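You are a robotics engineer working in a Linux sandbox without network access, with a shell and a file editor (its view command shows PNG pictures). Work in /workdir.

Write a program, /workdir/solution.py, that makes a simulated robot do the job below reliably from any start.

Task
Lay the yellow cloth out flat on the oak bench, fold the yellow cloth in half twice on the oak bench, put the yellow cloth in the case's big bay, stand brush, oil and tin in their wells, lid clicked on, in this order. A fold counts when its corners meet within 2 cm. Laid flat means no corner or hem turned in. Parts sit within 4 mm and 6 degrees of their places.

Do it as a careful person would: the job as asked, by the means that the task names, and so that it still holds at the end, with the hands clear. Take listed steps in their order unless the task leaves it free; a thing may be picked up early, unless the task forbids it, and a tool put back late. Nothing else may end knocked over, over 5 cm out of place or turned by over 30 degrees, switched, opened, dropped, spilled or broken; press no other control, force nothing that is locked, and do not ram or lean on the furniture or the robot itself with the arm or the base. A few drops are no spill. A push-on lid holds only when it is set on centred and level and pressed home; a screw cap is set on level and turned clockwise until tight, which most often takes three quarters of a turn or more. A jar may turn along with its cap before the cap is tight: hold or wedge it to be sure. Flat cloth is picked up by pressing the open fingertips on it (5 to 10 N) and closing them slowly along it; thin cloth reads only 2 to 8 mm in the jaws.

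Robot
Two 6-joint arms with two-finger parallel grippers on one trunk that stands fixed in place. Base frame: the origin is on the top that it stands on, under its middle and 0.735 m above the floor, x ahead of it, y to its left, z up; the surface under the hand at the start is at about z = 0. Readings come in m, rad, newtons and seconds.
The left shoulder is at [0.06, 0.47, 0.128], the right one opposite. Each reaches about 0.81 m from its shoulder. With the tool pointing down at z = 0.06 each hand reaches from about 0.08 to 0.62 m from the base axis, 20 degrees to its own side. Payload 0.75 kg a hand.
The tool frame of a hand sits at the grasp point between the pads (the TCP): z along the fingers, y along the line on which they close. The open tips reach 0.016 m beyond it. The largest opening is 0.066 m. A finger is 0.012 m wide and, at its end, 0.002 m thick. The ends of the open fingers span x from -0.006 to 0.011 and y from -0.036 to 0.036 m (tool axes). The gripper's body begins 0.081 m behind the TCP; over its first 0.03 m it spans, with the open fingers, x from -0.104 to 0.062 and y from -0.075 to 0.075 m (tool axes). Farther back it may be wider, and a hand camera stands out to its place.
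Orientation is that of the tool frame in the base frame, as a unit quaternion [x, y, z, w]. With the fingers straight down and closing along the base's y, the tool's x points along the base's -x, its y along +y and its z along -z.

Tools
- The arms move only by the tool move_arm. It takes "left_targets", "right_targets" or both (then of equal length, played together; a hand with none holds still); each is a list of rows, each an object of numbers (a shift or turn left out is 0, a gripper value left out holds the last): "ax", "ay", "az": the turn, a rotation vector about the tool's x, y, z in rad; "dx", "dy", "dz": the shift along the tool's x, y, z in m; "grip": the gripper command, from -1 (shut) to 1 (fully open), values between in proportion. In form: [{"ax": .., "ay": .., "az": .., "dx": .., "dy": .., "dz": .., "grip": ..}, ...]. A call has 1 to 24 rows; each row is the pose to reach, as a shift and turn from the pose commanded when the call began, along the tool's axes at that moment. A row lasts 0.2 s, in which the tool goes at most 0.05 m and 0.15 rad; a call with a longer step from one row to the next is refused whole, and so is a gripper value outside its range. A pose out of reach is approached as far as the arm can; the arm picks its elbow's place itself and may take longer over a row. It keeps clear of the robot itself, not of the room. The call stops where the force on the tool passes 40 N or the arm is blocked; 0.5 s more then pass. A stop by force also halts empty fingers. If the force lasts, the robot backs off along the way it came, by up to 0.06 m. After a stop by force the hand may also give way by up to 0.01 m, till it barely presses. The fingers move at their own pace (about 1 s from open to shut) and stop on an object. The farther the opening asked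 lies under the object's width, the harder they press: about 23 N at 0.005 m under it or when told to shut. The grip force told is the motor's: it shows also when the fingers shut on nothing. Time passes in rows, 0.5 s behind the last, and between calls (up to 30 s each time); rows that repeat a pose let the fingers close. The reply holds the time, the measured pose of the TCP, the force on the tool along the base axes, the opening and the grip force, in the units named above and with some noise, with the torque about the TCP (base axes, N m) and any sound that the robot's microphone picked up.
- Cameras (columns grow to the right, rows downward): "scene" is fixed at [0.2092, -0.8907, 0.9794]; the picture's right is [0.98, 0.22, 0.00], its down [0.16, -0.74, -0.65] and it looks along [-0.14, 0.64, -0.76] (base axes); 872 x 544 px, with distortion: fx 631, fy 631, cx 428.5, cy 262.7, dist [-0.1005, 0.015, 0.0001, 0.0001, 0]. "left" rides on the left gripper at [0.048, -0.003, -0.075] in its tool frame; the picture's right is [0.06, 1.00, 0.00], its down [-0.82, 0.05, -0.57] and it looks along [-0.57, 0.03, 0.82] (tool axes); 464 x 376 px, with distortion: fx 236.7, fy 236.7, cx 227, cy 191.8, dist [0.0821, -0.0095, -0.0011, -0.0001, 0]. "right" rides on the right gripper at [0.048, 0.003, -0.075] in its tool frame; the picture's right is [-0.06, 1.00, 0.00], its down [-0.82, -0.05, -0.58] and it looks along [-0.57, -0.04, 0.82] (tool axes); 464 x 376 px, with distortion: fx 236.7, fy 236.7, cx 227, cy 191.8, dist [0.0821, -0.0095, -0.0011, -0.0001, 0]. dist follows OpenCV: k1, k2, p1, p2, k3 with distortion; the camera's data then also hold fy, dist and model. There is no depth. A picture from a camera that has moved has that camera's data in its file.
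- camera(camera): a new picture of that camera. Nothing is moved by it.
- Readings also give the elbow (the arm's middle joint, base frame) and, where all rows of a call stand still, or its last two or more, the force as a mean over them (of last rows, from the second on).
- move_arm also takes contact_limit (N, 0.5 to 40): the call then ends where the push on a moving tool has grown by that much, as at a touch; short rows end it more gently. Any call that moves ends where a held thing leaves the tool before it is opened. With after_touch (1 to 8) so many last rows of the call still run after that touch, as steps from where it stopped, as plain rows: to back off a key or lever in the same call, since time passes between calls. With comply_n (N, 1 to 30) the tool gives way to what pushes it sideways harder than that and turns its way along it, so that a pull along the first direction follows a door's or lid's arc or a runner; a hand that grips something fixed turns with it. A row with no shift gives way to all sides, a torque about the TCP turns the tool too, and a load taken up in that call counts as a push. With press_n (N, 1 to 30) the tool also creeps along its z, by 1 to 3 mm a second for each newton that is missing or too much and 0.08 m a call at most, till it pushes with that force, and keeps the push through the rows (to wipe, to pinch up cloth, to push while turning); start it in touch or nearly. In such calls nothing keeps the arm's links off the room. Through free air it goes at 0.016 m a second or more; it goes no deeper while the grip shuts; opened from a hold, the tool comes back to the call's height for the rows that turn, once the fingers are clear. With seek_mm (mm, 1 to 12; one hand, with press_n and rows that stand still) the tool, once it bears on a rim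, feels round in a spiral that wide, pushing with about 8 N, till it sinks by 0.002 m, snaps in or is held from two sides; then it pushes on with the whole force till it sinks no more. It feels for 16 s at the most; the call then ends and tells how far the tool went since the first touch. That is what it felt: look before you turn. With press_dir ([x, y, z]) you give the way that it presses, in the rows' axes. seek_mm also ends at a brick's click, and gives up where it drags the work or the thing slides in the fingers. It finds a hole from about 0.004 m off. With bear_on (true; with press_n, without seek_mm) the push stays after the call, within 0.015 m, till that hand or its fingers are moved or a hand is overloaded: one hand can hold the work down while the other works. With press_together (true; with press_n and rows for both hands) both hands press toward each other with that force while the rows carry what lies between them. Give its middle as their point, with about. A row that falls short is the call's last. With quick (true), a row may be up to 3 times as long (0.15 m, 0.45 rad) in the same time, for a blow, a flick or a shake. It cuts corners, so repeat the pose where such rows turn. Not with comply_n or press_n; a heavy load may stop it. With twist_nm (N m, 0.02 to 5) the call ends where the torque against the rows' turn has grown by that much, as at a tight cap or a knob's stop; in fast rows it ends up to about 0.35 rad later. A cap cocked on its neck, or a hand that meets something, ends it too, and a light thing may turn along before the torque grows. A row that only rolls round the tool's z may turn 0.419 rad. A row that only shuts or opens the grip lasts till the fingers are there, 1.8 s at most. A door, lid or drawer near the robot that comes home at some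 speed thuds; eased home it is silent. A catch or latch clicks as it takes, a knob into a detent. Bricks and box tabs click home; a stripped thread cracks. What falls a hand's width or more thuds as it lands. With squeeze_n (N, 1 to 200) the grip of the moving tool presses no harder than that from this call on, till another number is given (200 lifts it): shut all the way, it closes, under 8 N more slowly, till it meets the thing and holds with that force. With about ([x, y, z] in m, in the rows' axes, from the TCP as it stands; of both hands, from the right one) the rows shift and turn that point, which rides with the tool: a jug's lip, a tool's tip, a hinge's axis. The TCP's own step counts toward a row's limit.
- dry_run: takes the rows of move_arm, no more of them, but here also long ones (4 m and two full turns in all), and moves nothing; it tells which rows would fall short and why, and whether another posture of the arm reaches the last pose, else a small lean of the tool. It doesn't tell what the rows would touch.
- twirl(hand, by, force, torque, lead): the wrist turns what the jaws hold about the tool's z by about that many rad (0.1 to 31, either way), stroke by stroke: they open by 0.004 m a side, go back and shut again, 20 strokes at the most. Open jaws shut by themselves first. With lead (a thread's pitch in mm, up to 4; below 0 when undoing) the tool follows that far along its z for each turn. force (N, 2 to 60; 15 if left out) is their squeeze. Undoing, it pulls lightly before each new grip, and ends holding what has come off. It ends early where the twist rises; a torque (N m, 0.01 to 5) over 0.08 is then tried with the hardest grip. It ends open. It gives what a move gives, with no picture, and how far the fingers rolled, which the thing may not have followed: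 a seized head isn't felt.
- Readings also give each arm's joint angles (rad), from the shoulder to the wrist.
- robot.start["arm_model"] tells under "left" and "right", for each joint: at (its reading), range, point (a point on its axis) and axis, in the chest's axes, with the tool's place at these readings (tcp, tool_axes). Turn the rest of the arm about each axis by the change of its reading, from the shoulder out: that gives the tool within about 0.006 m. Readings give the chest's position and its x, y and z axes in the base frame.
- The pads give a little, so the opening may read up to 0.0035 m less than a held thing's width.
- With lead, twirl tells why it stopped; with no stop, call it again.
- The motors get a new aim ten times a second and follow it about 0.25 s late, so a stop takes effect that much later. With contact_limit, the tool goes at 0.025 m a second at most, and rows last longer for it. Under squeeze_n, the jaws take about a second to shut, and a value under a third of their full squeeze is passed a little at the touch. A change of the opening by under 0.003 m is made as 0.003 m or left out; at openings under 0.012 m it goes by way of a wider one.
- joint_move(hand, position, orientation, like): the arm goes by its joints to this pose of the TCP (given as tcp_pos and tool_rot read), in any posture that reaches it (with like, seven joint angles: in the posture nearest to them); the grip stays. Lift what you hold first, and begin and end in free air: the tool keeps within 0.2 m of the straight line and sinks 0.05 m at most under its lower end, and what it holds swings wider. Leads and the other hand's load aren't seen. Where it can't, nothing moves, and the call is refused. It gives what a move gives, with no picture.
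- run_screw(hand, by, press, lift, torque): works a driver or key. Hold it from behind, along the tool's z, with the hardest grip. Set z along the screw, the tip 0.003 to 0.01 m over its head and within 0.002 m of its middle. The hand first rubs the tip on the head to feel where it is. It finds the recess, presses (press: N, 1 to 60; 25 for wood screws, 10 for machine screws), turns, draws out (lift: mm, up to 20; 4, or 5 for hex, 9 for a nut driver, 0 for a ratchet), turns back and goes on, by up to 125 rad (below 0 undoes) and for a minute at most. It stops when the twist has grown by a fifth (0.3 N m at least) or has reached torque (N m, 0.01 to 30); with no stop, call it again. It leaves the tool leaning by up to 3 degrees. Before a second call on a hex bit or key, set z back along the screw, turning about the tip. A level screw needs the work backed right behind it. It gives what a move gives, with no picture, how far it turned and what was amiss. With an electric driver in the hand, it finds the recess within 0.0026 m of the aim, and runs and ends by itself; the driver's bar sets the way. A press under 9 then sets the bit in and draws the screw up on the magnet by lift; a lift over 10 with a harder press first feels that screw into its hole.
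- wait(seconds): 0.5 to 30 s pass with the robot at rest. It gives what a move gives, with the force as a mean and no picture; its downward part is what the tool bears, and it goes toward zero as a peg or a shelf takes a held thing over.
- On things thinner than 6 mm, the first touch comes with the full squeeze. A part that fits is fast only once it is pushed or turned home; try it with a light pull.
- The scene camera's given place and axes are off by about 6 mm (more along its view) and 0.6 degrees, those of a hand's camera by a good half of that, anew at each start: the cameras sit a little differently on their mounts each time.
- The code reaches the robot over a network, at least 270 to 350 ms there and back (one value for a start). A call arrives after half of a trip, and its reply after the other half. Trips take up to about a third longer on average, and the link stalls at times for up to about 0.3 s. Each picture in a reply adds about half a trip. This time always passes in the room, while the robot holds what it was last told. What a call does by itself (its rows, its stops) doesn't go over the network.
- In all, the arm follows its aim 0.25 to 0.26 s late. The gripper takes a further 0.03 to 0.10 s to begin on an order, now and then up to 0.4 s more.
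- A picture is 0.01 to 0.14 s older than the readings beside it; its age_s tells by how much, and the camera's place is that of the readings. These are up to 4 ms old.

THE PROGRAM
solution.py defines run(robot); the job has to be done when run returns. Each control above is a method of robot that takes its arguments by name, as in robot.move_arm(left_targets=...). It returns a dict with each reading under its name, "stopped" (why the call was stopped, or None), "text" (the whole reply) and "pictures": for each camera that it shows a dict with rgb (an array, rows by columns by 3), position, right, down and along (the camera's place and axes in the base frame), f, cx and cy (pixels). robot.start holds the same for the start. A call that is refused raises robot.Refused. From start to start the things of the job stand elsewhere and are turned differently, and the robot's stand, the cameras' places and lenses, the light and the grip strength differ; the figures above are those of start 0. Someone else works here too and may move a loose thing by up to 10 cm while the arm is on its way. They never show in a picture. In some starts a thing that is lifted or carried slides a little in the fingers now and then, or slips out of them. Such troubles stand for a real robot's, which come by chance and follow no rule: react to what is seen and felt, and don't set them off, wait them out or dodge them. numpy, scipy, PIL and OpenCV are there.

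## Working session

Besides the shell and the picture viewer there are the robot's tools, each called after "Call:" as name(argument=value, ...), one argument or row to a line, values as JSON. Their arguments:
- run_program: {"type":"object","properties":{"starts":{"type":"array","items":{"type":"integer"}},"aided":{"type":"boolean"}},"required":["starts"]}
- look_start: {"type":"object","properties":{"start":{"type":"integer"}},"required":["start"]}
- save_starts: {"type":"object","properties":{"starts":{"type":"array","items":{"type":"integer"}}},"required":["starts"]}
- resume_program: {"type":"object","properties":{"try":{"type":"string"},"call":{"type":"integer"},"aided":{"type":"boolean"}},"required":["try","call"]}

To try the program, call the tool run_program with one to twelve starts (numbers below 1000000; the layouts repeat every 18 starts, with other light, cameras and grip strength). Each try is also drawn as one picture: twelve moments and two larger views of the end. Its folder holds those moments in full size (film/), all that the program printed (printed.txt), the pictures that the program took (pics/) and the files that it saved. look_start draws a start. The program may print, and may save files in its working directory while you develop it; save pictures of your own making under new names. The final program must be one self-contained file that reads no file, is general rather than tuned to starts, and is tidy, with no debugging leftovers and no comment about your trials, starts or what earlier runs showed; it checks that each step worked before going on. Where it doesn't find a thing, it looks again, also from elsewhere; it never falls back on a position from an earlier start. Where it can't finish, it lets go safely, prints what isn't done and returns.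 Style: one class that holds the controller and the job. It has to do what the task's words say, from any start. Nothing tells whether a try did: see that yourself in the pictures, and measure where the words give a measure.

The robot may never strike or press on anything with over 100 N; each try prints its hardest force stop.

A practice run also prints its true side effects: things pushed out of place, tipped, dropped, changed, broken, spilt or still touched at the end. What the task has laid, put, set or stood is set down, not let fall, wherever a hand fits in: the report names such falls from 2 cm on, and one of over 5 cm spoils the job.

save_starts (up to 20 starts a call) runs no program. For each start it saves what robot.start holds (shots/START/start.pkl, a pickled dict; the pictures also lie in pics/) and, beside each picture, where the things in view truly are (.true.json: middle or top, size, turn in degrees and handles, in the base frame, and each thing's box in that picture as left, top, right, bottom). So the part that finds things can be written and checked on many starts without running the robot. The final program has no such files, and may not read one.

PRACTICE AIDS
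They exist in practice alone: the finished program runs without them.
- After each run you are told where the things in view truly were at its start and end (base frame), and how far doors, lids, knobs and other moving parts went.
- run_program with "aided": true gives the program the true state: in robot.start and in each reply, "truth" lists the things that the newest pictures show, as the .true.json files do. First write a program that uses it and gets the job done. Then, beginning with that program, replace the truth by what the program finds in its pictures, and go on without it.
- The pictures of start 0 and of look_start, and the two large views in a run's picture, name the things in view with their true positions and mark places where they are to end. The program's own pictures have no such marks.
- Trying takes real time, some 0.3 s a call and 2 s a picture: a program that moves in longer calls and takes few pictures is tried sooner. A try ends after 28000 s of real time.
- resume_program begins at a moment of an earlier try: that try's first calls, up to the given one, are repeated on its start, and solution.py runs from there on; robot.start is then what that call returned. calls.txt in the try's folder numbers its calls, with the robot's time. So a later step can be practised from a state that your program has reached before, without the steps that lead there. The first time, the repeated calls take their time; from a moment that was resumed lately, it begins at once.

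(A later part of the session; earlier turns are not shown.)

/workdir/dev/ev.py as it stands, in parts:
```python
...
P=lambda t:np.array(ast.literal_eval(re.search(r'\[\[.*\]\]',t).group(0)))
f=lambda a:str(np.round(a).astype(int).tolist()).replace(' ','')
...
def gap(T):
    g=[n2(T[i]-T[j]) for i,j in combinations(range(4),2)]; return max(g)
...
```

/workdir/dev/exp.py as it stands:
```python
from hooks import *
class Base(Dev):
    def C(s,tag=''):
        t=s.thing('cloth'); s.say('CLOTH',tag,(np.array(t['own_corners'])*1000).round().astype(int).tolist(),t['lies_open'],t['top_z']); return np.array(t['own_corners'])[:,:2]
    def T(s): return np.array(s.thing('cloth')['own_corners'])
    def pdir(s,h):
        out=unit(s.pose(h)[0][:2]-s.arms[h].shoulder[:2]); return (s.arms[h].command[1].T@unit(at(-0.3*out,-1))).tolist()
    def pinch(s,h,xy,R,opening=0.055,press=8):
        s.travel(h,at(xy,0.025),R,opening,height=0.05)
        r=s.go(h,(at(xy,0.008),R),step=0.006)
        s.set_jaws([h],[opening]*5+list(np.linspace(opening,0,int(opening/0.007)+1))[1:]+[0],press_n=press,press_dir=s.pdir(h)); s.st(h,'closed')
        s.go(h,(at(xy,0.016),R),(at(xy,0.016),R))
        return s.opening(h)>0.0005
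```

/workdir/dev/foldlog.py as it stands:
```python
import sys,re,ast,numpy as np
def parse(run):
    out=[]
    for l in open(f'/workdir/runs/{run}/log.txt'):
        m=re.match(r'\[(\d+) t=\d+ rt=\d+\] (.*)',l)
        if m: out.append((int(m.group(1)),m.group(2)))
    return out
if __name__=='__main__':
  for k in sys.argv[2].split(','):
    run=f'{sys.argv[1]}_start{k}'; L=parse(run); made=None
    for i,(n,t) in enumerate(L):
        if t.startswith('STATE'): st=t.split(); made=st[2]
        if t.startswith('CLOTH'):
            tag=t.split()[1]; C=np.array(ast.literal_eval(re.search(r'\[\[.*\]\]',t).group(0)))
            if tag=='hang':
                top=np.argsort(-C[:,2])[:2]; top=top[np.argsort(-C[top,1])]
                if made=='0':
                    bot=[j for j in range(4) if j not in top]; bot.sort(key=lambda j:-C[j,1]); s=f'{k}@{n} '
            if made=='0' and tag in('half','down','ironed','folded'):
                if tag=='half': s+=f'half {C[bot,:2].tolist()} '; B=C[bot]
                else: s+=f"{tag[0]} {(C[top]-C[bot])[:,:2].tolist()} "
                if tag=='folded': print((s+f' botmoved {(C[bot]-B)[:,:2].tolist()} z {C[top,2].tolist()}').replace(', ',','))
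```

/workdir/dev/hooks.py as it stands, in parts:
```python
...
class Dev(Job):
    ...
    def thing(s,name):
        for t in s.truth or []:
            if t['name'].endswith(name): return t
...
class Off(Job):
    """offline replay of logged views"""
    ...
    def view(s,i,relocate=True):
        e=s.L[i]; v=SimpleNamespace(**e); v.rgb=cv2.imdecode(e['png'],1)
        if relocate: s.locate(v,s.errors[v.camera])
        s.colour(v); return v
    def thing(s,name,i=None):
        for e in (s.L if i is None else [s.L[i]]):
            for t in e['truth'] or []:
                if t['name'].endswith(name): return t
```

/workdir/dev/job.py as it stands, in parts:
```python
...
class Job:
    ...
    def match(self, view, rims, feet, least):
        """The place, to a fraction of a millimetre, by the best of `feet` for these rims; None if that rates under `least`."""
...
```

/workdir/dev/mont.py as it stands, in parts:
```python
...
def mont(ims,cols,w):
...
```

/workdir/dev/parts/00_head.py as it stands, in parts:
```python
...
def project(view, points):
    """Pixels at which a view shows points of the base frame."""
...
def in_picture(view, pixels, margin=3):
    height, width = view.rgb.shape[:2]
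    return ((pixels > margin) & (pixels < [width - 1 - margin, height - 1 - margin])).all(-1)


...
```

```bash
cd /workdir/dev; cat ev.py; cat exp4.py exp5.py exp6.py | cut -c1-220
```

```text
import sys,re,ast,glob,numpy as np
from foldlog import parse
from itertools import combinations
P=lambda t:np.array(ast.literal_eval(re.search(r'\[\[.*\]\]',t).group(0)))
f=lambda a:str(np.round(a).astype(int).tolist()).replace(' ','')
n2=lambda v:int(round(np.hypot(*v[:2])))
def gap(T):
    g=[n2(T[i]-T[j]) for i,j in combinations(range(4),2)]; return max(g)
def g1(T):
    a=min(([(0,1),(2,3)],[(0,3),(1,2)]),key=lambda p:sum(n2(T[i]-T[j]) for i,j in p)); a=sorted(a,key=lambda p:-T[p[0],1]); return [n2(T[i]-T[j]) for i,j in a]
G=lambda T:f(g1(T)) if gap(T)>250 else str(gap(T))
if __name__=='__main__':
 for d in sorted(glob.glob(f'/workdir/runs/{sys.argv[1]}_start*'),key=lambda d:int(d.split('start')[1])):
    o=[]; op=0
    for n,t in parse(d.split('/')[-1]):
        if t.startswith('STATE'):
            m=re.match(r'STATE seen (\S+) made (\S+) area (\S+) open (\S+) (.*)',t); op=float(m[4]); b=ast.literal_eval(m[5])
            o.append(f'|@{n} {int(op*100)}'+(f' S{m[1]}' if m[1]!='None' else '')+(f' b{f(b[2])}' if op>.88 and b else ''))
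        elif t.startswith('STROKES') and t.split()[1]!='0': o.append('str%d/%s'%(t.count("('"),t.split()[1]))
        elif t.startswith('CLOTH folded'): o.append('F:'+G(P(t)))
        elif t.startswith('CLOTH after') and op<.6: o.append('>'+G(P(t)))
        elif re.match('CLOTH (bay|slid|raised|in) ',t): o.append(t.split()[1]+':'+G(P(t)))
        elif t.startswith('pinch') and 'False' in t: o.append('miss')
        elif re.match('IN BAY|FORCED|UNFIN',t) or 'Error' in t: o.append(t[:30])
    print(d.split('start')[1],' '.join(o))
from exp import *
import re
def here(): return int(re.search(r'start(\d+)',os.getcwd()).group(1)) if 'start' in os.getcwd() else -1
FULL={'brush':'brush','oil':'bottle','tin':'wax tin','lid':'lid'}
mm=lambda a:np.round(np.asarray(a)*1e3).astype(int).tolist()
class M(Dev):
    C=Base.C; T=Base.T
    def __init__(s,*a):
        Dev.__init__(s,*a); s.maps=[]; s.i0=0
    def gaps(s,tag):
        T=s.T(); s.C(tag); s.say('GAPS',tag,[(i,j,int(norm(T[i]-T[j])*1e3)) for i,j in combinations(range(4),2) if norm(T[i]-T[j])<0.12])
    def roll_log(s,hands,tag):
        for h in hands:
            t,r=s.pose(h); s.say('ROLL',tag,h,(t*1e3).round(1),'rise %.0f'%(r[2,1]*1e3),'Fz',s.reading[h+'_force'][2],'T %.2f'%(np.array(s.reading[h+'_wrist_torque'])@r[:,0]),s.opening(h))
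        s.C(tag)
    def survey_cloth(s,*a,**k):
        s.i0=len(s.views); return Dev.survey_cloth(s,*a,**k)
    def state_log(s,cl,b,seen,made):
        s.gaps('survey'); s.say('STATE seen',seen,'made',made,'area',round(cl.area,4),'open',s.thing('cloth')['lies_open'],b and (mm(b.sides),mm(b.bulge),mm(b.blunt),b.points.round(1).tolist()))
        s.maps.append(dict(views=range(s.i0,len(s.views)),tips=None,truth=s.T(),tag=f'{seen}')); s.made=made; s.ck('survey')
    def tr(s,name):
        t=s.thing(FULL[name])
        if t: s.__dict__.setdefault('last',{})[name]=t
        return s.last[name]
    def tt(s,name,hand,goal=None):
        t=s.tr(name); f=at(t['centre'],t['foot_top_z'][0]); tip,R=s.pose(hand)
        s.say('   TRUE',name,(f*1e3).round(),'tilt',t['tilt'],'model-true',((tip+R@s.held-f)*1e3).round(1),'' if goal is None else ('true-goal',((f-goal)*1e3).round(1)))
    def true_feet(s):
        for n in THINGS:
            try: t=s.tr(n); s.feet[n]=at(t['centre'],0)
            except Exception: s.say('no truth',n)
class N(M):
    def old(s,run,n):
        o=Off(run); m=[m for m in o.maps if o.L[m['views'][-1]]['n']==n][0]
        cl=s.map_cloth([o.view(i) for i in m['views']],0.003+LAYER*(s.made or 0)); return cl,s.fit_box(cl)
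    def slow_pinch(s,hand,bite,force=8,stages=(0.0,.3,.55,.8,1.0)):
        s.travel(hand, at(bite.spot, 0.0) - 0.06 * bite.rotation[:, 2], bite.rotation, OPEN, height=0.09)
        s.aim_bite(bite, s.sight_tip(hand,bite), bite.layers)
        spot, rotation, opening = bite.spot, bite.rotation, bite.opening
        s.go(hand, *[(at(spot, z), rotation, opening) for z in (0.035, 0.006 + LAYER * bite.layers)], step=0.008)
        last=0
        for st in stages:
            position, axes = s.arms[hand].command
            shares=np.zeros(4) if st==0 else np.linspace(last,st,4)[1:]
            s.send({hand: [(position + (share-last) * at(bite.grip - spot, 0.0), axes, (1 - share) * opening) for share in shares]}, press_n=force, press_dir=s.press_way(hand),bear_on=True)
            last=st; s.st(hand,f'stage {st}'); s.C(); s.pic(hand,f'{st}')
        for z in (0.025,0.06,0.12):
            s.go(hand,(at(bite.grip+0.3*(z-.025)*along(bite.inward),z),rotation),step=0.02); s.C(f'z{z}'); s.pic(hand,f'z{z}')
    def edge_trial(s,hand,point,inward,sense,opening=0.06,outside=0.008,roll=0.06,force=8,pics=True,lift=0.09):
        tip=cloth_tip(np.array(point),inward,2,False,opening); tip.outside=outside
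        b=s.plan_bite(hand,tip,sense); s.make_room(other(hand),(at(b.spot,.05),b.rotation))
        s.travel(hand, at(b.spot, 0.06), b.rotation, OPEN, height=0.09)
        s.aim_bite(b, s.sight_tip(hand,b), 2)
        R=hand_down(b.yaw,b.tilt*along(b.yaw)+roll*along(inward)); s.C('before')
        s.go(hand, *[(at(b.spot, z), R, opening) for z in (0.035, 0.008)], step=0.008)
        position, axes = s.arms[hand].command
        shares = np.r_[np.zeros(4), np.linspace(0, 1, int(opening / 0.007) + 1), np.ones(3)]
        s.send({hand: [(position + share * at(b.grip - b.spot, 0.0), axes, (1 - share) * opening) for share in shares]}, press_n=force, press_dir=s.press_way(hand))
        s.st(hand,f'closed tilt {b.tilt} grip {mm(b.grip)}'); s.C('closed'); pics and s.pic(hand,'closed')
        g=s.pose(hand)[0][:2]
        s.go(hand,(at(g,0.025),R),(at(g+0.025*along(inward),lift),R),step=0.015); s.C('up'); s.pic(hand,'up')
        s.go(hand,(at(g,0.025),R),(at(g,0.01),R),step=0.015)
        s.go(hand,(at(g-0.012*along(inward),0.01),R,0.024),(at(g-0.02*along(inward),0.02),R,0.024),(at(g-0.04*along(inward),0.035),R,0.024),(at(g-0.04*along(inward),0.06),R,OPEN),step=0.006); s.C('released')
        pics and s.pic(hand,'rel')
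    def watch(s,target,tip=(.37,.0,.07),hand='left'):
        tip=np.array(tip); best=max(((min(s.slack(hand,tip,R),.3)-.1*abs(d),R) for d in (0,.3,-.3,.6,-.6) for R in [hand_viewing(tip,np.array(target),heading(np.array(target)-tip)+np.pi+d)]),key=lambda e:e[0])
        best2=max(((min(s.slack(hand,tip,R),.3)-.1*abs(d),R) for d in (0,.3,-.3,.6,-.6) for R in [hand_viewing(tip,np.array(target),heading(np.array(target)-tip)+d)]),key=lambda e:e[0])
        R=best2[1] if best2[0]>0.03 else best[1]
        s.travel(hand,tip,R,OPEN,height=.1)
    def roll_pinch(s,hand,b,h,cap=0.015,force=8,stages=((0,.0),(0,.3),(.3,.6),(.6,1.)),eye='left'):
        s.travel(hand, at(b.spot, 0.06), b.rotation, OPEN, height=0.09)
        s.aim_bite(b, s.sight_tip(hand,b), b.layers); w=b.opening
        def P(share):
            roll=h/np.clip((1-share)*w,cap,w-b.outside-.006)
            return at(b.spot+share*(b.grip-b.spot),0), hand_down(b.yaw,b.tilt*along(b.yaw)+roll*along(b.inward))
        s.go(hand, *[(at(b.spot, z), P(0)[1], w) for z in (0.035, 0.011)], step=0.008)
        for a,e in stages:
            position, axes = s.arms[hand].command; t0,R0=P(a)
            shares=np.r_[np.zeros(4*(a==0)),np.linspace(a,e,int((e-a)*w/.006)+2)[1:],np.ones(4*(e==1))]
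            rows=[(position+(t-R@TIP)-(t0-R0@TIP),R@R0.T@axes,(1-k)*w) for k in shares for t,R in [P(k)]]
            s.send({hand:rows},press_n=force,press_dir=s.press_way(hand),**({'bear_on':True} if e<1 else {}))
            s.st(hand,f'stage {e}'); eye and s.pic(eye,f'{e}'); s.pic(hand,f'{e}')
        s.go(hand,(at(b.grip,0.02),b.rotation),(at(b.grip+0.01*along(b.inward),0.055),b.rotation),step=0.012); s.st(hand,'up'); s.C('up'); eye and s.pic(eye,'up'); s.pic(hand,'up')
from exp4 import *
class P(M):
    def tt(s,plan,tag):
        name=plan.name
        try: t=s.tr(name)
        except Exception: return s.say('no truth',name)
        f=at(t['centre'],t['foot_top_z'][0]); line=f'{tag} {name} true {mm(f)} tilt {t["tilt"]} model {mm(s.held_foot(plan))} open {s.opening(plan.hand)} F {s.reading[plan.hand+"_force"]}'
        c=s.thing('care case')
        if c and f[1]<-.15:
            cs=np.r_[c['centre'][:2],np.radians(c['yaw']+90)]
            if name=='lid' and s.thing('wax tin'): g=np.array(s.thing('wax tin')['centre'])
            else: g=s.from_case([*WELLS[name if name!='lid' else 'tin'][:2],0],cs)
            line+=f' OFF {mm((f-g)[:2])} case {mm(cs[:2])},{c["yaw"]}'
        s.say(line)
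    def rel(s,plan,foot,seen):
        if foot is None or seen is None or not s.truth: return
        try:
            t=s.tr(plan.name); c=s.thing('care case'); cs=np.r_[c['centre'][:2],np.radians(c['yaw']+90)]
            g=np.array(s.tr('tin')['centre']) if plan.name=='lid' else s.from_case([*WELLS[plan.name][:2],0],cs)
            e=((foot-seen)-(np.array(t['centre'])-g))[:2]; f=-unit(plan.last[:2,0])
            s.say('REL',plan.name,'measured-true fwd %.1f left %.1f'%(e@f*1e3,cross(f,e)*1e3),'dz',mm(foot[2]-t['foot_top_z'][0]),'tilt',t['tilt'])
        except Exception as x: s.say('rel?',repr(x))
    def things(s):
        for n in THINGS:
            t=s.thing(FULL[n]); s.say('  final',n,t and (mm(t['centre']),t['tilt'],t['foot_top_z']),'model',mm(s.feet.get(n,np.zeros(3))))
from exp5 import *
class Q(N):
    def fix(s):
        for k,v in dict(floor=dict.fromkeys(HANDS,0.),chance=np.random.default_rng(0),heard='',missed=[],packed=[],heap=None,retry=False).items(): s.__dict__.setdefault(k,v)
    def result(s,spot,z,tag):
        cl=s.survey_cloth(np.array(spot),z); box=s.fit_box(cl); s.state_log(cl,box,s.count_folds(cl,box),tag); return cl,box
```

```bash
cd /workdir/dev; cat > ss.py <<'E'
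import sys,re,glob,numpy as np
from foldlog import parse
from ev import P,f,gap,n2
for d in sorted(glob.glob(f'/workdir/runs/{sys.argv[1]}_start*'),key=lambda d:int(d.split('start')[1])):
    s=d.split('start')[1]; up=None
    for n,t in parse(d.split('/')[-1]):
        if t.startswith('CLOTH half'): H=P(t); up=list(np.argsort(-H[:,2])[:2]); low=[k for k in range(4) if k not in up]; up.sort(key=lambda k:-H[k,1]); low.sort(key=lambda k:-H[k,1]); print(s)
        if up and re.match('CLOTH (before|stroked|after) ',t) and gap(P(t))>250 and gap(P(t))<350:
            T=P(t)
            if t.startswith('CLOTH before'): B=T
            print('   ',n,t.split()[1].ljust(7),' '.join(f"bot {f(np.r_[T[l,:2]-B[l,:2],T[l,2]])} top {f(np.r_[T[u,:2]-B[l,:2],T[u,2]])} |" for l,u in zip(low,up)))
E
python3 ss.py 075 | grep -v after | head -60; sed -n 1,40p tagpics.py
```

```text
0
    154 before  bot [0,0,1] top [9,-2,13] | bot [0,0,2] top [5,8,7] |
    156 stroked bot [15,10,0] top [27,11,15] | bot [2,9,2] top [13,25,8] |
    167 before  bot [0,0,1] top [11,4,12] | bot [0,0,2] top [11,18,7] |
    169 stroked bot [6,-9,1] top [21,-11,13] | bot [15,-11,0] top [27,6,10] |
2
    174 before  bot [0,0,3] top [11,-10,13] | bot [0,0,1] top [-3,-4,1] |
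    176 stroked bot [6,-16,5] top [26,-39,9] | bot [11,-18,1] top [7,-27,6] |
    187 before  bot [0,0,5] top [20,-24,9] | bot [0,0,1] top [-10,-5,1] |
    189 stroked bot [20,7,1] top [34,-15,12] | bot [2,5,1] top [-4,7,2] |
3
    186 before  bot [0,0,7] top [-11,-3,3] | bot [0,0,2] top [11,10,16] |
    188 stroked bot [10,17,2] top [5,23,5] | bot [1,16,5] top [26,40,9] |
    198 before  bot [0,0,7] top [-11,3,1] | bot [0,0,5] top [25,24,6] |
    200 stroked bot [6,-9,8] top [-5,-7,2] | bot [19,-7,1] top [40,15,9] |
4
    184 before  bot [0,0,1] top [2,-3,7] | bot [0,0,1] top [-17,13,2] |
    186 stroked bot [9,18,1] top [16,20,7] | bot [2,17,1] top [-15,31,2] |
10
    232 before  bot [0,0,1] top [7,-7,16] | bot [0,0,1] top [-12,2,12] |
    234 stroked bot [18,14,1] top [29,0,19] | bot [6,14,1] top [-1,24,12] |
12
    215 before  bot [0,0,13] top [-10,14,4] | bot [0,0,3] top [-4,19,2] |
    217 stroked bot [25,16,0] top [22,27,0] | bot [1,6,3] top [-1,39,2] |
    229 before  bot [0,0,10] top [-3,11,8] | bot [0,0,3] top [-2,32,2] |
    231 stroked bot [1,-4,9] top [0,-1,10] | bot [19,-7,0] top [19,14,0] |
13
    186 before  bot [0,0,3] top [-19,-25,2] | bot [0,0,8] top [-6,-8,8] |
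    188 stroked bot [16,9,1] top [2,-7,1] | bot [2,11,10] top [8,14,5] |
    199 before  bot [0,0,3] top [-18,-24,2] | bot [0,0,10] top [7,3,5] |
    201 stroked bot [3,-4,5] top [-15,-28,2] | bot [16,-14,5] top [26,-7,3] |
14
    168 before  bot [0,0,6] top [4,1,12] | bot [0,0,1] top [14,3,9] |
    170 stroked bot [21,11,0] top [18,17,18] | bot [5,11,2] top [23,20,7] |
    180 before  bot [0,0,3] top [-2,3,10] | bot [0,0,2] top [18,10,7] |
    182 stroked bot [3,-6,5] top [5,-8,8] | bot [14,-15,0] top [30,-8,6] |
21
    201 before  bot [0,0,1] top [4,-8,7] | bot [0,0,1] top [-7,-3,2] |
    203 stroked bot [2,-8,1] top [9,-28,7] | bot [10,-14,1] top [13,-22,6] |
    214 before  bot [0,0,1] top [8,-19,6] | bot [0,0,1] top [-3,-3,1] |
    216 stroked bot [8,5,1] top [5,-17,9] | bot [2,4,1] top [0,2,1] |
22
    188 before  bot [0,0,1] top [10,-4,11] | bot [0,0,1] top [3,5,6] |
    190 stroked bot [15,14,1] top [24,19,9] | bot [1,14,1] top [9,25,7] |
    201 before  bot [0,0,1] top [1,0,10] | bot [0,0,1] top [8,12,7] |
    203 stroked bot [1,0,1] top [2,-3,9] | bot [18,0,1] top [26,17,7] |
from hooks import *
from mont import mont
# tagpics.py RUN starts tags cols w [lo hi] : pictures with true corners marked
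ims=[]
for k in sys.argv[2].split(','):
    k,*rng=k.split(':'); lo,hi=map(int,rng) if rng else (0,9999)
    o=Off(f'{sys.argv[1]}_start{k}')
    for i,e in enumerate(o.L):
        if e['tag'] in sys.argv[3].split(',') and lo<=e['n']<=hi and (e['camera']!='scene' or len(sys.argv)>6):
            v=o.view(i); im=cv2.convertScaleAbs(v.rgb[...,::-1].copy(),alpha=1.25)
            for c,p in enumerate(o.thing('cloth',i)['own_corners']):
                u=project(v,np.array(p))
                if in_picture(v,u,0): cv2.circle(im,tuple(map(int,u)),3,(255,0,0),1); cv2.putText(im,f'{c}',(int(u[0])+4,int(u[1])-4),0,.4,(255,0,0))
            ims.append((im,f"{k}@{e['n']} {e['camera'][0]} {e['tag']}"))
cv2.imwrite('/workdir/tmp/a.png',mont(ims,int(sys.argv[4]),int(sys.argv[5])))
```

```bash
cd /workdir/dev; cat > cc.py <<'E'
from hooks import *
from mont import mont
# crops round the open corner in survey pictures of packets: cc.py RUN start:call,...
ims=[]
for k in sys.argv[2].split(','):
    k,lo,hi=k.split(':'); o=Off(f'{sys.argv[1]}_start{k}')
    for i,e in enumerate(o.L):
        if int(lo)<=e['n']<=int(hi) and e['camera']!='scene':
            v=o.view(i); T=np.array(o.thing('cloth',i)['own_corners']); u=project(v,T); m=u.mean(0)
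            if not in_picture(v,m,20): continue
            r=60; g=v.rgb.astype(np.float32); crop=cv2.getRectSubPix(g,(2*r,2*r),tuple(map(float,m)))
            lo_,hi_=np.percentile(crop[...,:2].mean(2),[3,99.5]); crop=np.clip((crop-lo_*.7)/(hi_-lo_*.7)*255,0,255).astype(np.uint8)[...,::-1]
            crop=cv2.resize(crop,None,fx=3,fy=3,interpolation=cv2.INTER_CUBIC)
            for c,p in enumerate(u):
                q=tuple(map(int,(p-m+r)*3)); cv2.circle(crop,q,2,(255,0,0),-1)
            ims.append((crop,f"{k}@{e['n']} {e['camera'][0]} {e['tag']} {np.round(T[:,2]*1e3).astype(int).tolist()}"))
cv2.imwrite('/workdir/tmp/a.png',mont(ims,int(sys.argv[3]),360))
E
python3 cc.py 075 0:256:266,2:277:287,3:285:295,4:272:282,13:287:297,14:267:277 6
```

```text
(no output)
```

View /workdir/tmp/a.png

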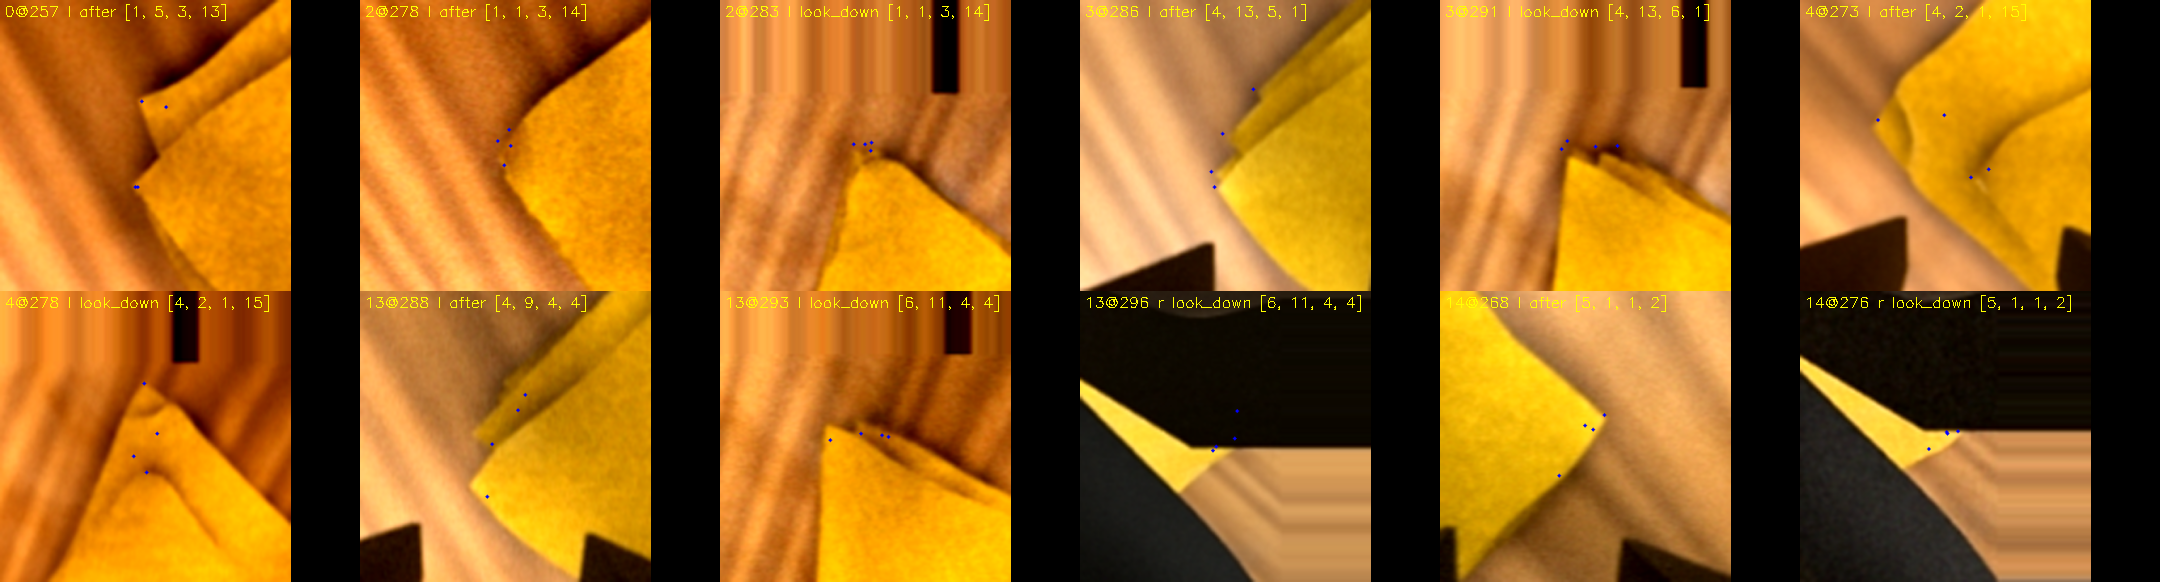

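```bash
cd /workdir/dev; ls; ls ../runs | awk -F_ '{print $1}' | uniq -c | tail -28 | tr '\n' ' '; sed -n 1,140p parts_drape/45_fold.py
```

```text
__pycache__
bias.py
build.py
cam.py
casefit.py
cc.py
close.py
cmp.py
crop.py
crops.py
ear.py
earstat.py
ed.py
ev.py
exp.py
exp2.py
exp3.py
exp4.py
exp5.py
exp6.py
exp7.py
exp8.py
exp9.py
f2.py
fake.py
fold1.py
foldlog.py
hooks.py
job.py
kin.py
kinks.py
l.sh
lg.sh
lib.py
maps.py
mont.py
moved.py
near.py
parts
parts_040
parts_051
parts_052
parts_073
parts_074
parts_drape
parts_old1
pics.py
pk.py
prof.py
sc.py
seg.py
show.py
ss.py
stat2.py
summ.py
t1.py
t10.py
t11.py
t12.py
t13.py
t14.py
t15.py
t2.py
t20.py
t3.py
t4.py
t5.py
t6.py
t7.py
t8.py
t9.py
tagpics.py
tcol.py
tcover.py
tdet.py
tdet2.py
tgeo.py
tgeo2.py
tin.py
tin2.py
tips.py
tp2.py
tq.py
trelay.py
zoom.py
      1 048      12 049       7 050       6 051      10 052       1 053       1 054       1 055       1 056       1 057       1 058       1 059       1 060       1 061       1 062       1 063       1 064       1 065       1 066       1 067       1 068       1 069       1 070       1 071       1 072      12 073      12 074      12 075     # ------------------------------------------------------------------ folding

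    def fold_poses(self, fold, middle, line, z, lean=0.0):
        """Poses of both hands on the cloth's middle line, with the fingers pointing back by `lean`."""
        poses = {}
        for hand, offset in fold.pinches.items():
            tip = at(middle + offset * along(line), z)
            leaning = lean * along(line + np.pi / 2) - np.sign(offset) * fold.apart * along(line)
            poses[hand] = (tip, self.upright(hand, tip, line + np.pi * (hand == "right"), leaning))
        return poses

    def plan_fold(self, fold, box):
        """Middle and direction of the line that halves the cloth, or None if the hands cannot pinch it there."""
        sides = np.roll(box.corners, -1, 0) - box.corners
        ways = [sides[0] - sides[2], sides[1] - sides[3], sides[2] - sides[0], sides[3] - sides[1]]
        k = int(np.argmax([way @ along(fold.way) for way in ways]))
        if norm(ways[k]) < 0.5:
            return None
        middle, line = box.corners.mean(0), heading(ways[k]) + np.pi / 2
        poses = self.fold_poses(fold, middle, line, 0.0)
        fits = all(abs(pose[1][2, 1]) < 0.01 and room_gap(*pose) > 0.01 and self.things_gap(*pose, OPEN) > 0.005
                   for pose in poses.values())
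        self.note("PLAN", middle, line, fits, hands_gap(*poses.values()), [pose[1][2, 1] for pose in poses.values()])
        return (middle, line) if fits else None

    def gather(self, fold, middle, line):
        """Press the open fingertips on the cloth and close them, so that a ridge rises between them; says whether they hold it.

        The hands give way as they press, which brings both fingertips to bear alike.
        """
        above = self.fold_poses(fold, middle, line, 0.04)
        self.make_room("right", above["left"])
        for hand, (tip, rotation) in above.items():
            self.travel(hand, tip, rotation, RIDGE_OPENING, height=0.09)
        self.settle(*HANDS, within=0.002)
        self.move_pair(self.fold_poses(fold, middle, line, 0.007 + PRESSED_LAYER * fold.layers), step=0.008)
        self.roll_log(HANDS, 'over')
        down = np.mean([-self.pose(hand)[1][2] for hand in HANDS], axis=0) * [1, 0, 1]
        self.set_jaws(HANDS, [RIDGE_OPENING] * 18, press_n=fold.press, press_dir=unit(down).tolist(), comply_n=1)
        self.roll_log(HANDS, 'level')
        if self.set_jaws(HANDS, [0.0]):
            self.set_jaws(HANDS, [0.0])
        self.roll_log(HANDS, 'closed')
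        for hand in HANDS:
            self.arms[hand].command = self.read_tool(hand)
        self.move({hand: [(self.pose(hand)[0] + 0.035 * UP, self.pose(hand)[1])] for hand in HANDS}, step=0.01, free=False, squeeze_n=fold.squeeze)
        for hand in HANDS:
            self.sync(hand)
        self.roll_log(HANDS, 'raised')
        return self.holds_cloth(*HANDS)

    def fold(self, fold, middle, line):
        """Lift the cloth by its middle line, so that the halves hang together, and lay them down; says whether it was held."""
        if not self.gather(fold, middle, line):
            self.set_down(*HANDS)
            return False

        def carry(stops, opening=None, **options):
            self.move_pair(*[{hand: (*pose, opening) for hand, pose in
                              self.fold_poses(fold, fold.start + gone * along(fold.way), fold.way + np.pi / 2, z, lean).items()}
                             for gone, z, lean in stops], **options)

        self.move_pair(self.fold_poses(fold, middle, line, 0.17), step=0.015)
        self.gaps('up')
        carry([(0.0, 0.17, fold.stops[0][2])], step=0.02)
        self.settle(*HANDS, within=0.003)
        self.gaps('hang'); self.pic('scene', 'hang')
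        for stop in fold.stops:
            carry([stop], step=0.012); self.C('lay')
        self.roll_log(HANDS, 'down')
        held = self.holds_cloth(*HANDS)
        end, low, lean = fold.stops[-1]
        carry([(end + ahead, z, lean) for ahead, z in ((0.0, low), (0.012, low), (0.012, low), (0.035, 0.022), (0.045, 0.03), (0.05, 0.06))],
              0.024, step=0.008, squeeze_n=200)
        self.gaps('folded')
        return held

    def count_folds(self, cloth, box):
        """How often the cloth lies folded, going by its outline; None unless it is flat or neatly folded."""
        if box is None:
            return None
        short, long = sorted((box.sides[::2], box.sides[1::2]), key=sum)
        if short.min() > 0.29 and cloth.area > 0.089 and box.bulge < 0.012:
            return 0 if (box.blunt < np.where(box.points < 2.05, 0.028, 0.016)).all() else None
        if long.min() > 0.29 and 0.135 < short.min() and short.max() < 0.175 and box.bulge < 0.014:
            return 1
        if box.sides.min() > 0.13 and box.sides.max() < 0.185 and box.bulge < 0.02:
            return 2
        return None

    def pack_cloth(self):
        """Lay the cloth flat, fold it twice and put it in the bay, starting over where a step has gone wrong."""
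        made, spot = None, None
        for _ in range(ROUNDS):
            cloth = self.survey_cloth(spot, 0.003 + LAYER * (made or 0))
            box = self.fit_box(cloth)
            seen = self.count_folds(cloth, box)
            self.state_log(cloth, box, seen, made)
            made = seen if seen in (0, made) else None
            if made == 2:
                self.find_case()
                if self.stow(box):
                    if self.lies_in_bay():
                        return
                    made, spot = None, None
                continue
            crease = None if made is None else self.plan_fold(FOLDS[made], box)
            if crease:
                fold = FOLDS[made]
                made += self.fold(fold, *crease)
                self.last_round = SimpleNamespace(points=[], edge=False, area=0.0)
                spot = fold.start + (fold.stops[-1][0] - 0.05) * along(fold.way)
                continue
            plan = self.choose_spread(cloth)
            self.maps[-1]["tips"] = plan and plan.tips
            if plan is None or self.ground(np.c_[cloth.outline, 0 * cloth.outline[:, 0]]).mean() > 0.3 * CASE_BLOCK:
                self.fetch(cloth)
            else:
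                self.spread(cloth, plan)
            made, spot = None, CLOTH_SPOT
        raise Unfinished("the cloth could not be laid flat, folded and put in the bay")

    def stow(self, box):
        """Draw the folded cloth by the middle of its right edge over the case's wall into the bay; says whether it took it."""
        hand = "right"
        far, near = (box.corners[np.argmax(box.corners @ way)] for way in ([1, -1], [-1, -1]))
        inward = heading(far - near) + np.pi / 2
        bite = self.plan_bite(hand, cloth_tip((far + near) / 2, inward, layers=4, pointed=False), -1)
        self.park("left")
        if bite is None or not self.pinch(hand, bite):
            self.let_go(hand)
            return False
        self.go(hand, (at(bite.grip + 0.015 * along(inward), 0.055), bite.rotation), step=0.015)
        self.gaps('raised')
        self.left_behind(hand, bite)
        start, goal = bite.grip, self.from_case(BAY_MIDDLE + [0.0, -0.045, 0.0])[:2]
        swing = wrap(self.case[2] + np.pi / 2 - inward)
        tips = [(at(start + [min(1, 2 * share), share] * (goal - start), z), min(1, 2 * share))
                for share, z in ((0.1, 0.06), (0.5, 0.06), (0.75, 0.055), (0.92, 0.04), (1.0, 0.02))]
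        self.go(hand, *[(tip, self.upright(hand, tip, bite.yaw + share * swing)) for tip, share in tips], step=0.012)
```

```bash
cd /workdir/runs; for r in 06{0..9} 07{0..2}; do for d in ${r}_start*; do echo "== $d $(ls -l --time-style=+%H:%M $d/log.txt | awk '{print $6}')"; grep -h "GAPS" $d/log.txt | tail -12 | sed 's/.*GAPS//' | tr '\n' ';' | cut -c1-420; echo; done; done 2>/dev/null | head -90
```

```text
== 060_start13 07:01
 up [(0, 1, 66), (2, 3, 24)]; hang [(0, 1, 29), (2, 3, 42)]; folded [(0, 1, 33), (2, 3, 21)]; survey [(0, 1, 33), (2, 3, 21)]; up [(0, 3, 104), (1, 2, 33), (1, 3, 113), (2, 3, 88)]; hang [(0, 3, 88), (1, 2, 37), (1, 3, 117), (2, 3, 84)]; folded [(0, 3, 38), (1, 2, 33), (2, 3, 92)]; survey [(0, 3, 38), (1, 2, 33), (2, 3, 92)];

== 061_start13 07:12
 up [(0, 1, 43), (2, 3, 32)]; hang [(0, 1, 41), (2, 3, 42)]; folded [(0, 1, 20), (2, 3, 5)]; survey [(0, 1, 20), (2, 3, 5)]; up [(0, 1, 34), (0, 2, 27), (0, 3, 23), (1, 2, 48), (1, 3, 49), (2, 3, 19)]; hang [(0, 1, 41), (0, 2, 33), (0, 3, 27), (1, 2, 52), (1, 3, 59), (2, 3, 32)]; folded [(0, 1, 37), (0, 2, 21), (0, 3, 25), (1, 2, 53), (1, 3, 58), (2, 3, 7)]; survey [(0, 1, 37), (0, 2, 21), (0, 3, 25), (1, 2, 53), (1,

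== 062_start13 07:15

== 063_start13 07:21
 up [(0, 1, 41), (0, 2, 39), (0, 3, 24), (1, 2, 59), (1, 3, 50), (2, 3, 43)]; hang [(0, 1, 27), (0, 2, 47), (0, 3, 23), (1, 2, 44), (1, 3, 39), (2, 3, 47)]; folded [(0, 1, 28), (0, 2, 26), (0, 3, 20), (1, 2, 4), (1, 3, 37), (2, 3, 35)]; survey [(0, 1, 28), (0, 2, 26), (0, 3, 20), (1, 2, 4), (1, 3, 37), (2, 3, 35)];

== 064_start13 07:31
 up [(0, 1, 15), (0, 2, 54), (0, 3, 74), (1, 2, 39), (1, 3, 58), (2, 3, 24)]; hang [(0, 1, 14), (0, 2, 58), (0, 3, 74), (1, 2, 43), (1, 3, 59), (2, 3, 18)]; folded [(0, 1, 14), (0, 2, 58), (0, 3, 74), (1, 2, 43), (1, 3, 59), (2, 3, 18)]; survey [(0, 1, 14), (0, 2, 58), (0, 3, 74), (1, 2, 43), (1, 3, 59), (2, 3, 18)];

== 065_start13 07:41
 up [(0, 1, 24), (0, 2, 38), (0, 3, 20), (1, 2, 38), (1, 3, 33), (2, 3, 40)]; hang [(0, 1, 27), (0, 2, 42), (0, 3, 23), (1, 2, 35), (1, 3, 40), (2, 3, 49)]; folded [(0, 1, 28), (0, 2, 33), (0, 3, 26), (1, 2, 6), (1, 3, 37), (2, 3, 43)]; survey [(0, 1, 28), (0, 2, 33), (0, 3, 26), (1, 2, 6), (1, 3, 37), (2, 3, 43)]; reseated [(0, 1, 26), (0, 2, 34), (0, 3, 26), (1, 2, 9), (1, 3, 37), (2, 3, 46)]; survey [(0, 1, 26), (

== 066_start13 07:46
 up [(0, 1, 48), (0, 2, 28), (0, 3, 25), (1, 2, 63), (1, 3, 56), (2, 3, 26)]; hang [(0, 1, 26), (0, 2, 33), (0, 3, 27), (1, 2, 44), (1, 3, 45), (2, 3, 24)]; folded [(0, 1, 41), (0, 2, 18), (0, 3, 22), (1, 2, 46), (1, 3, 57), (2, 3, 12)]; survey [(0, 1, 41), (0, 2, 18), (0, 3, 22), (1, 2, 46), (1, 3, 57), (2, 3, 12)];

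== 067_start1 08:12

== 068_start1 08:21

== 069_start13 08:43
 down [(0, 1, 34), (2, 3, 36)]; folded [(0, 1, 31), (2, 3, 25)]; survey [(0, 1, 31), (2, 3, 25)]; down [(0, 1, 31), (0, 2, 25), (0, 3, 88), (1, 2, 39), (1, 3, 101), (2, 3, 89)]; folded [(0, 1, 30), (0, 2, 35), (0, 3, 92), (1, 2, 39), (1, 3, 106)]; survey [(0, 1, 30), (0, 2, 35), (0, 3, 92), (1, 2, 39), (1, 3, 106)];

== 070_start13 08:57
 down [(0, 1, 32), (2, 3, 36)]; folded [(0, 1, 9), (2, 3, 9)]; survey [(0, 1, 9), (2, 3, 9)]; down [(0, 1, 6), (0, 2, 36), (0, 3, 33), (1, 2, 41), (1, 3, 36), (2, 3, 11)]; folded [(0, 1, 5), (0, 2, 34), (0, 3, 38), (1, 2, 38), (1, 3, 42), (2, 3, 10)]; survey [(0, 1, 5), (0, 2, 34), (0, 3, 38), (1, 2, 38), (1, 3, 42), (2, 3, 10)];

== 071_start13 09:11
 down [(0, 1, 36), (2, 3, 40)]; folded [(0, 1, 18), (2, 3, 3)]; survey [(0, 1, 18), (2, 3, 3)]; down [(0, 1, 7), (0, 2, 45), (0, 3, 43), (1, 2, 48), (1, 3, 46), (2, 3, 9)]; folded [(0, 1, 8), (0, 2, 20), (0, 3, 28), (1, 2, 18), (1, 3, 26), (2, 3, 11)]; survey [(0, 1, 8), (0, 2, 20), (0, 3, 28), (1, 2, 18), (1, 3, 26), (2, 3, 11)]; raised [(0, 1, 20), (0, 2, 18), (0, 3, 23), (1, 2, 6), (1, 3, 14), (2, 3, 8)]; in [(0, 

== 072_start13 
```

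```bash
cd /workdir/runs; for s in 0 2 3 4 13 14; do echo "== $s"; grep -n "GAPS raised" 075_start$s/log.txt | cut -d: -f1 | head -1 | while read n; do sed -n "$((n-12)),$((n+40))p" 075_start$s/log.txt | grep -v "pic \|GAPS\|CLOTH\|CHECK" | cut -c1-210; done; done
```

```text
== 0
[262 t=594 rt=1614] STATE seen 2 made 2 area 0.0231 open 0.25 ([154, 150, 154, 155], 8, [2, 5, 2, 14], [2.1, 2.2, 1.8, 1.9])
[265 t=601 rt=1622] case [-0.6  0.1 -0.1] 128 142 55.0
[267 t=604 rt=1626] sighted right [-0. -4.]
[269 t=612 rt=1646] closed right [ 0.2775 -0.0285  0.0073] off [-2.3 23.1 -4.9] F [-1.9, -1.4, 9.3] open 0.0022 22.3
[270 t=613 rt=1654] pinch right [ 0.2792 -0.0656] yaw -0.05 tilt 0.0 True 0.0022
[283 t=639 rt=1741] case [-0.1 -0.3 -0. ] 132 146 57.0
[283 t=639 rt=1741] STATE seen 2 made bay area 0.0239 open 0.25 ([154, 154, 155, 159], 2, [1, 6, 0, 11], [1.8, 2.3, 1.8, 2.4])
[283 t=639 rt=1741] bay margin [0.0211 0.0061]
[283 t=639 rt=1741] IN BAY True
[284 t=639 rt=1743] END
== 2
[283 t=654 rt=1779] STATE seen 2 made 2 area 0.0233 open 0.25 ([153, 151, 155, 153], 2, [7, 0, 3, 2], [2.2, 1.9, 1.9, 2.1])
[286 t=661 rt=1788] case [-1.5  1.   3.9] 132 142 57.0
[288 t=665 rt=1792] sighted right [-0. -1.]
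[290 t=672 rt=1816] closed right [ 0.2735 -0.0389  0.0064] off [-1.7 19.9 -5.7] F [-2.9, -7.2, 12.1] open 0.0083 20.2
[291 t=673 rt=1823] pinch right [ 0.2744 -0.0728] yaw -0.06 tilt 0.0 True 0.0065
[304 t=699 rt=1909] case [ 0.1 -0.3 -1.7] 139 143 60.0
[304 t=699 rt=1909] STATE seen 2 made bay area 0.0243 open 0.26 ([157, 152, 158, 157], 2, [3, 2, 3, 4], [1.9, 2.0, 2.1, 2.0])
[304 t=699 rt=1909] bay margin [0.0177 0.0212]
[304 t=699 rt=1909] IN BAY True
[305 t=699 rt=1911] END
== 3
[291 t=664 rt=1921] STATE seen 2 made 2 area 0.0231 open 0.25 ([153, 153, 155, 153], 6, [11, 0, 5, 1], [2.0, 2.3, 2.0, 1.8])
[294 t=671 rt=1928] case [-0.5 -0.1  0.5] 115 137 50.0
[296 t=674 rt=1933] sighted right [-0. -8.]
[298 t=680 rt=1949]    ! ['stopped in row 13 (right hand): the force on the tool passed its limit at 40 N (the readings are from after the stop); the commanded pose is now the m']
[299 t=682 rt=1955] closed right [ 0.2656 -0.0456  0.005 ] off [-0.6 12.2 -7.2] F [-2.7, -3.0, 0.3] open 0.0095 29.1
[300 t=684 rt=1962] pinch right [ 0.266  -0.0718] yaw -0.02 tilt 0.0 True 0.0095
[313 t=709 rt=2047] case [ 0.2 -0.   0.7] 114 135 50.0
[313 t=709 rt=2047] STATE seen 2 made bay area 0.0247 open 0.26 ([159, 156, 157, 162], 8, [12, 1, 8, 0], [1.9, 2.2, 2.1, 1.9])
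[313 t=709 rt=2047] bay margin [0.0174 0.0074]
[313 t=709 rt=2047] IN BAY True
[314 t=709 rt=2049] END
== 4
[278 t=640 rt=1833] STATE seen 2 made 2 area 0.0249 open 0.28 ([153, 166, 151, 163], 7, [1, 4, 7, 2], [1.9, 2.1, 2.0, 2.0])
[281 t=648 rt=1840] case [-1.5  0.4  4.1] 140 148 61.0
[283 t=651 rt=1844] sighted right [-1. -8.]
[285 t=658 rt=1867] closed right [ 0.2749 -0.0402  0.0041] off [ 2.7 22.  -8. ] F [-1.4, -3.8, 11.0] open 0.0026 5.2
[286 t=659 rt=1874] pinch right [ 0.2698 -0.0759] yaw -0.17 tilt 0.0 True 0.0026
[299 t=686 rt=1966] case [0.4 0.1 1.8] 122 150 53.0
[299 t=686 rt=1966] STATE seen 2 made bay area 0.0265 open 0.27 ([170, 151, 172, 161], 8, [6, 1, 5, 8], [2.3, 1.8, 2.2, 2.1])
[299 t=686 rt=1966] bay margin [ 0.0228 -0.001 ]
[299 t=686 rt=1966] IN BAY False
[300 t=686 rt=1968] END
== 13
[293 t=705 rt=1921] STATE seen 2 made 2 area 0.0247 open 0.26 ([154, 144, 159, 181], 7, [15, 3, 8, 10], [2.9, 2.0, 2.1, 1.9])
[296 t=712 rt=1930] case [-1.1  0.3  2.6] 128 138 55.0
[298 t=716 rt=1934] sighted right [-0. -5.]
[300 t=723 rt=1953] closed right [ 0.2892 -0.0453  0.0063] off [ 2.5 21.6 -5.9] F [-1.6, -4.5, 9.7] open 0.0078 6.6
[301 t=725 rt=1958] pinch right [ 0.2865 -0.0809] yaw -0.01 tilt 0.0 True 0.007
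[314 t=752 rt=2038] case [0.  0.3 0.1] 127 138 54.0
[314 t=752 rt=2038] STATE seen None made bay area 0.0267 open 0.29 ([152, 154, 198, 170], 20, [0, 3, 3, 39], [2.0, 2.0, 2.1, 2.4])
[314 t=752 rt=2038] bay margin [0.0097 0.0051]
[314 t=752 rt=2038] IN BAY False
[315 t=752 rt=2040] END
== 14
[273 t=630 rt=1631] STATE seen 2 made 2 area 0.0234 open 0.25 ([155, 157, 154, 150], 1, [1, 6, 4, 3], [1.9, 2.1, 2.4, 1.8])
[276 t=638 rt=1639] case [-1.2  0.   0.6] 118 136 51.0
[278 t=641 rt=1643] sighted right [-1. -3.]
[280 t=648 rt=1665] closed right [ 0.2861 -0.0479  0.0049] off [ 4.  19.5 -7.2] F [-2.0, -4.5, 10.7] open 0.003 4.5
[281 t=650 rt=1672] pinch right [ 0.2794 -0.0811] yaw -0.19 tilt 0.0 True 0.0027
[294 t=676 rt=1765] case [0.4 0.  0.5] 123 141 53.0
[294 t=676 rt=1765] STATE seen None made bay area 0.0266 open 0.28 ([169, 155, 157, 188], 28, [29, 3, 8, 3], [1.5, 2.8, 2.6, 1.8])
[294 t=676 rt=1765] bay margin [-0.005   0.0217]
[294 t=676 rt=1765] IN BAY False
[295 t=676 rt=1767] END
```

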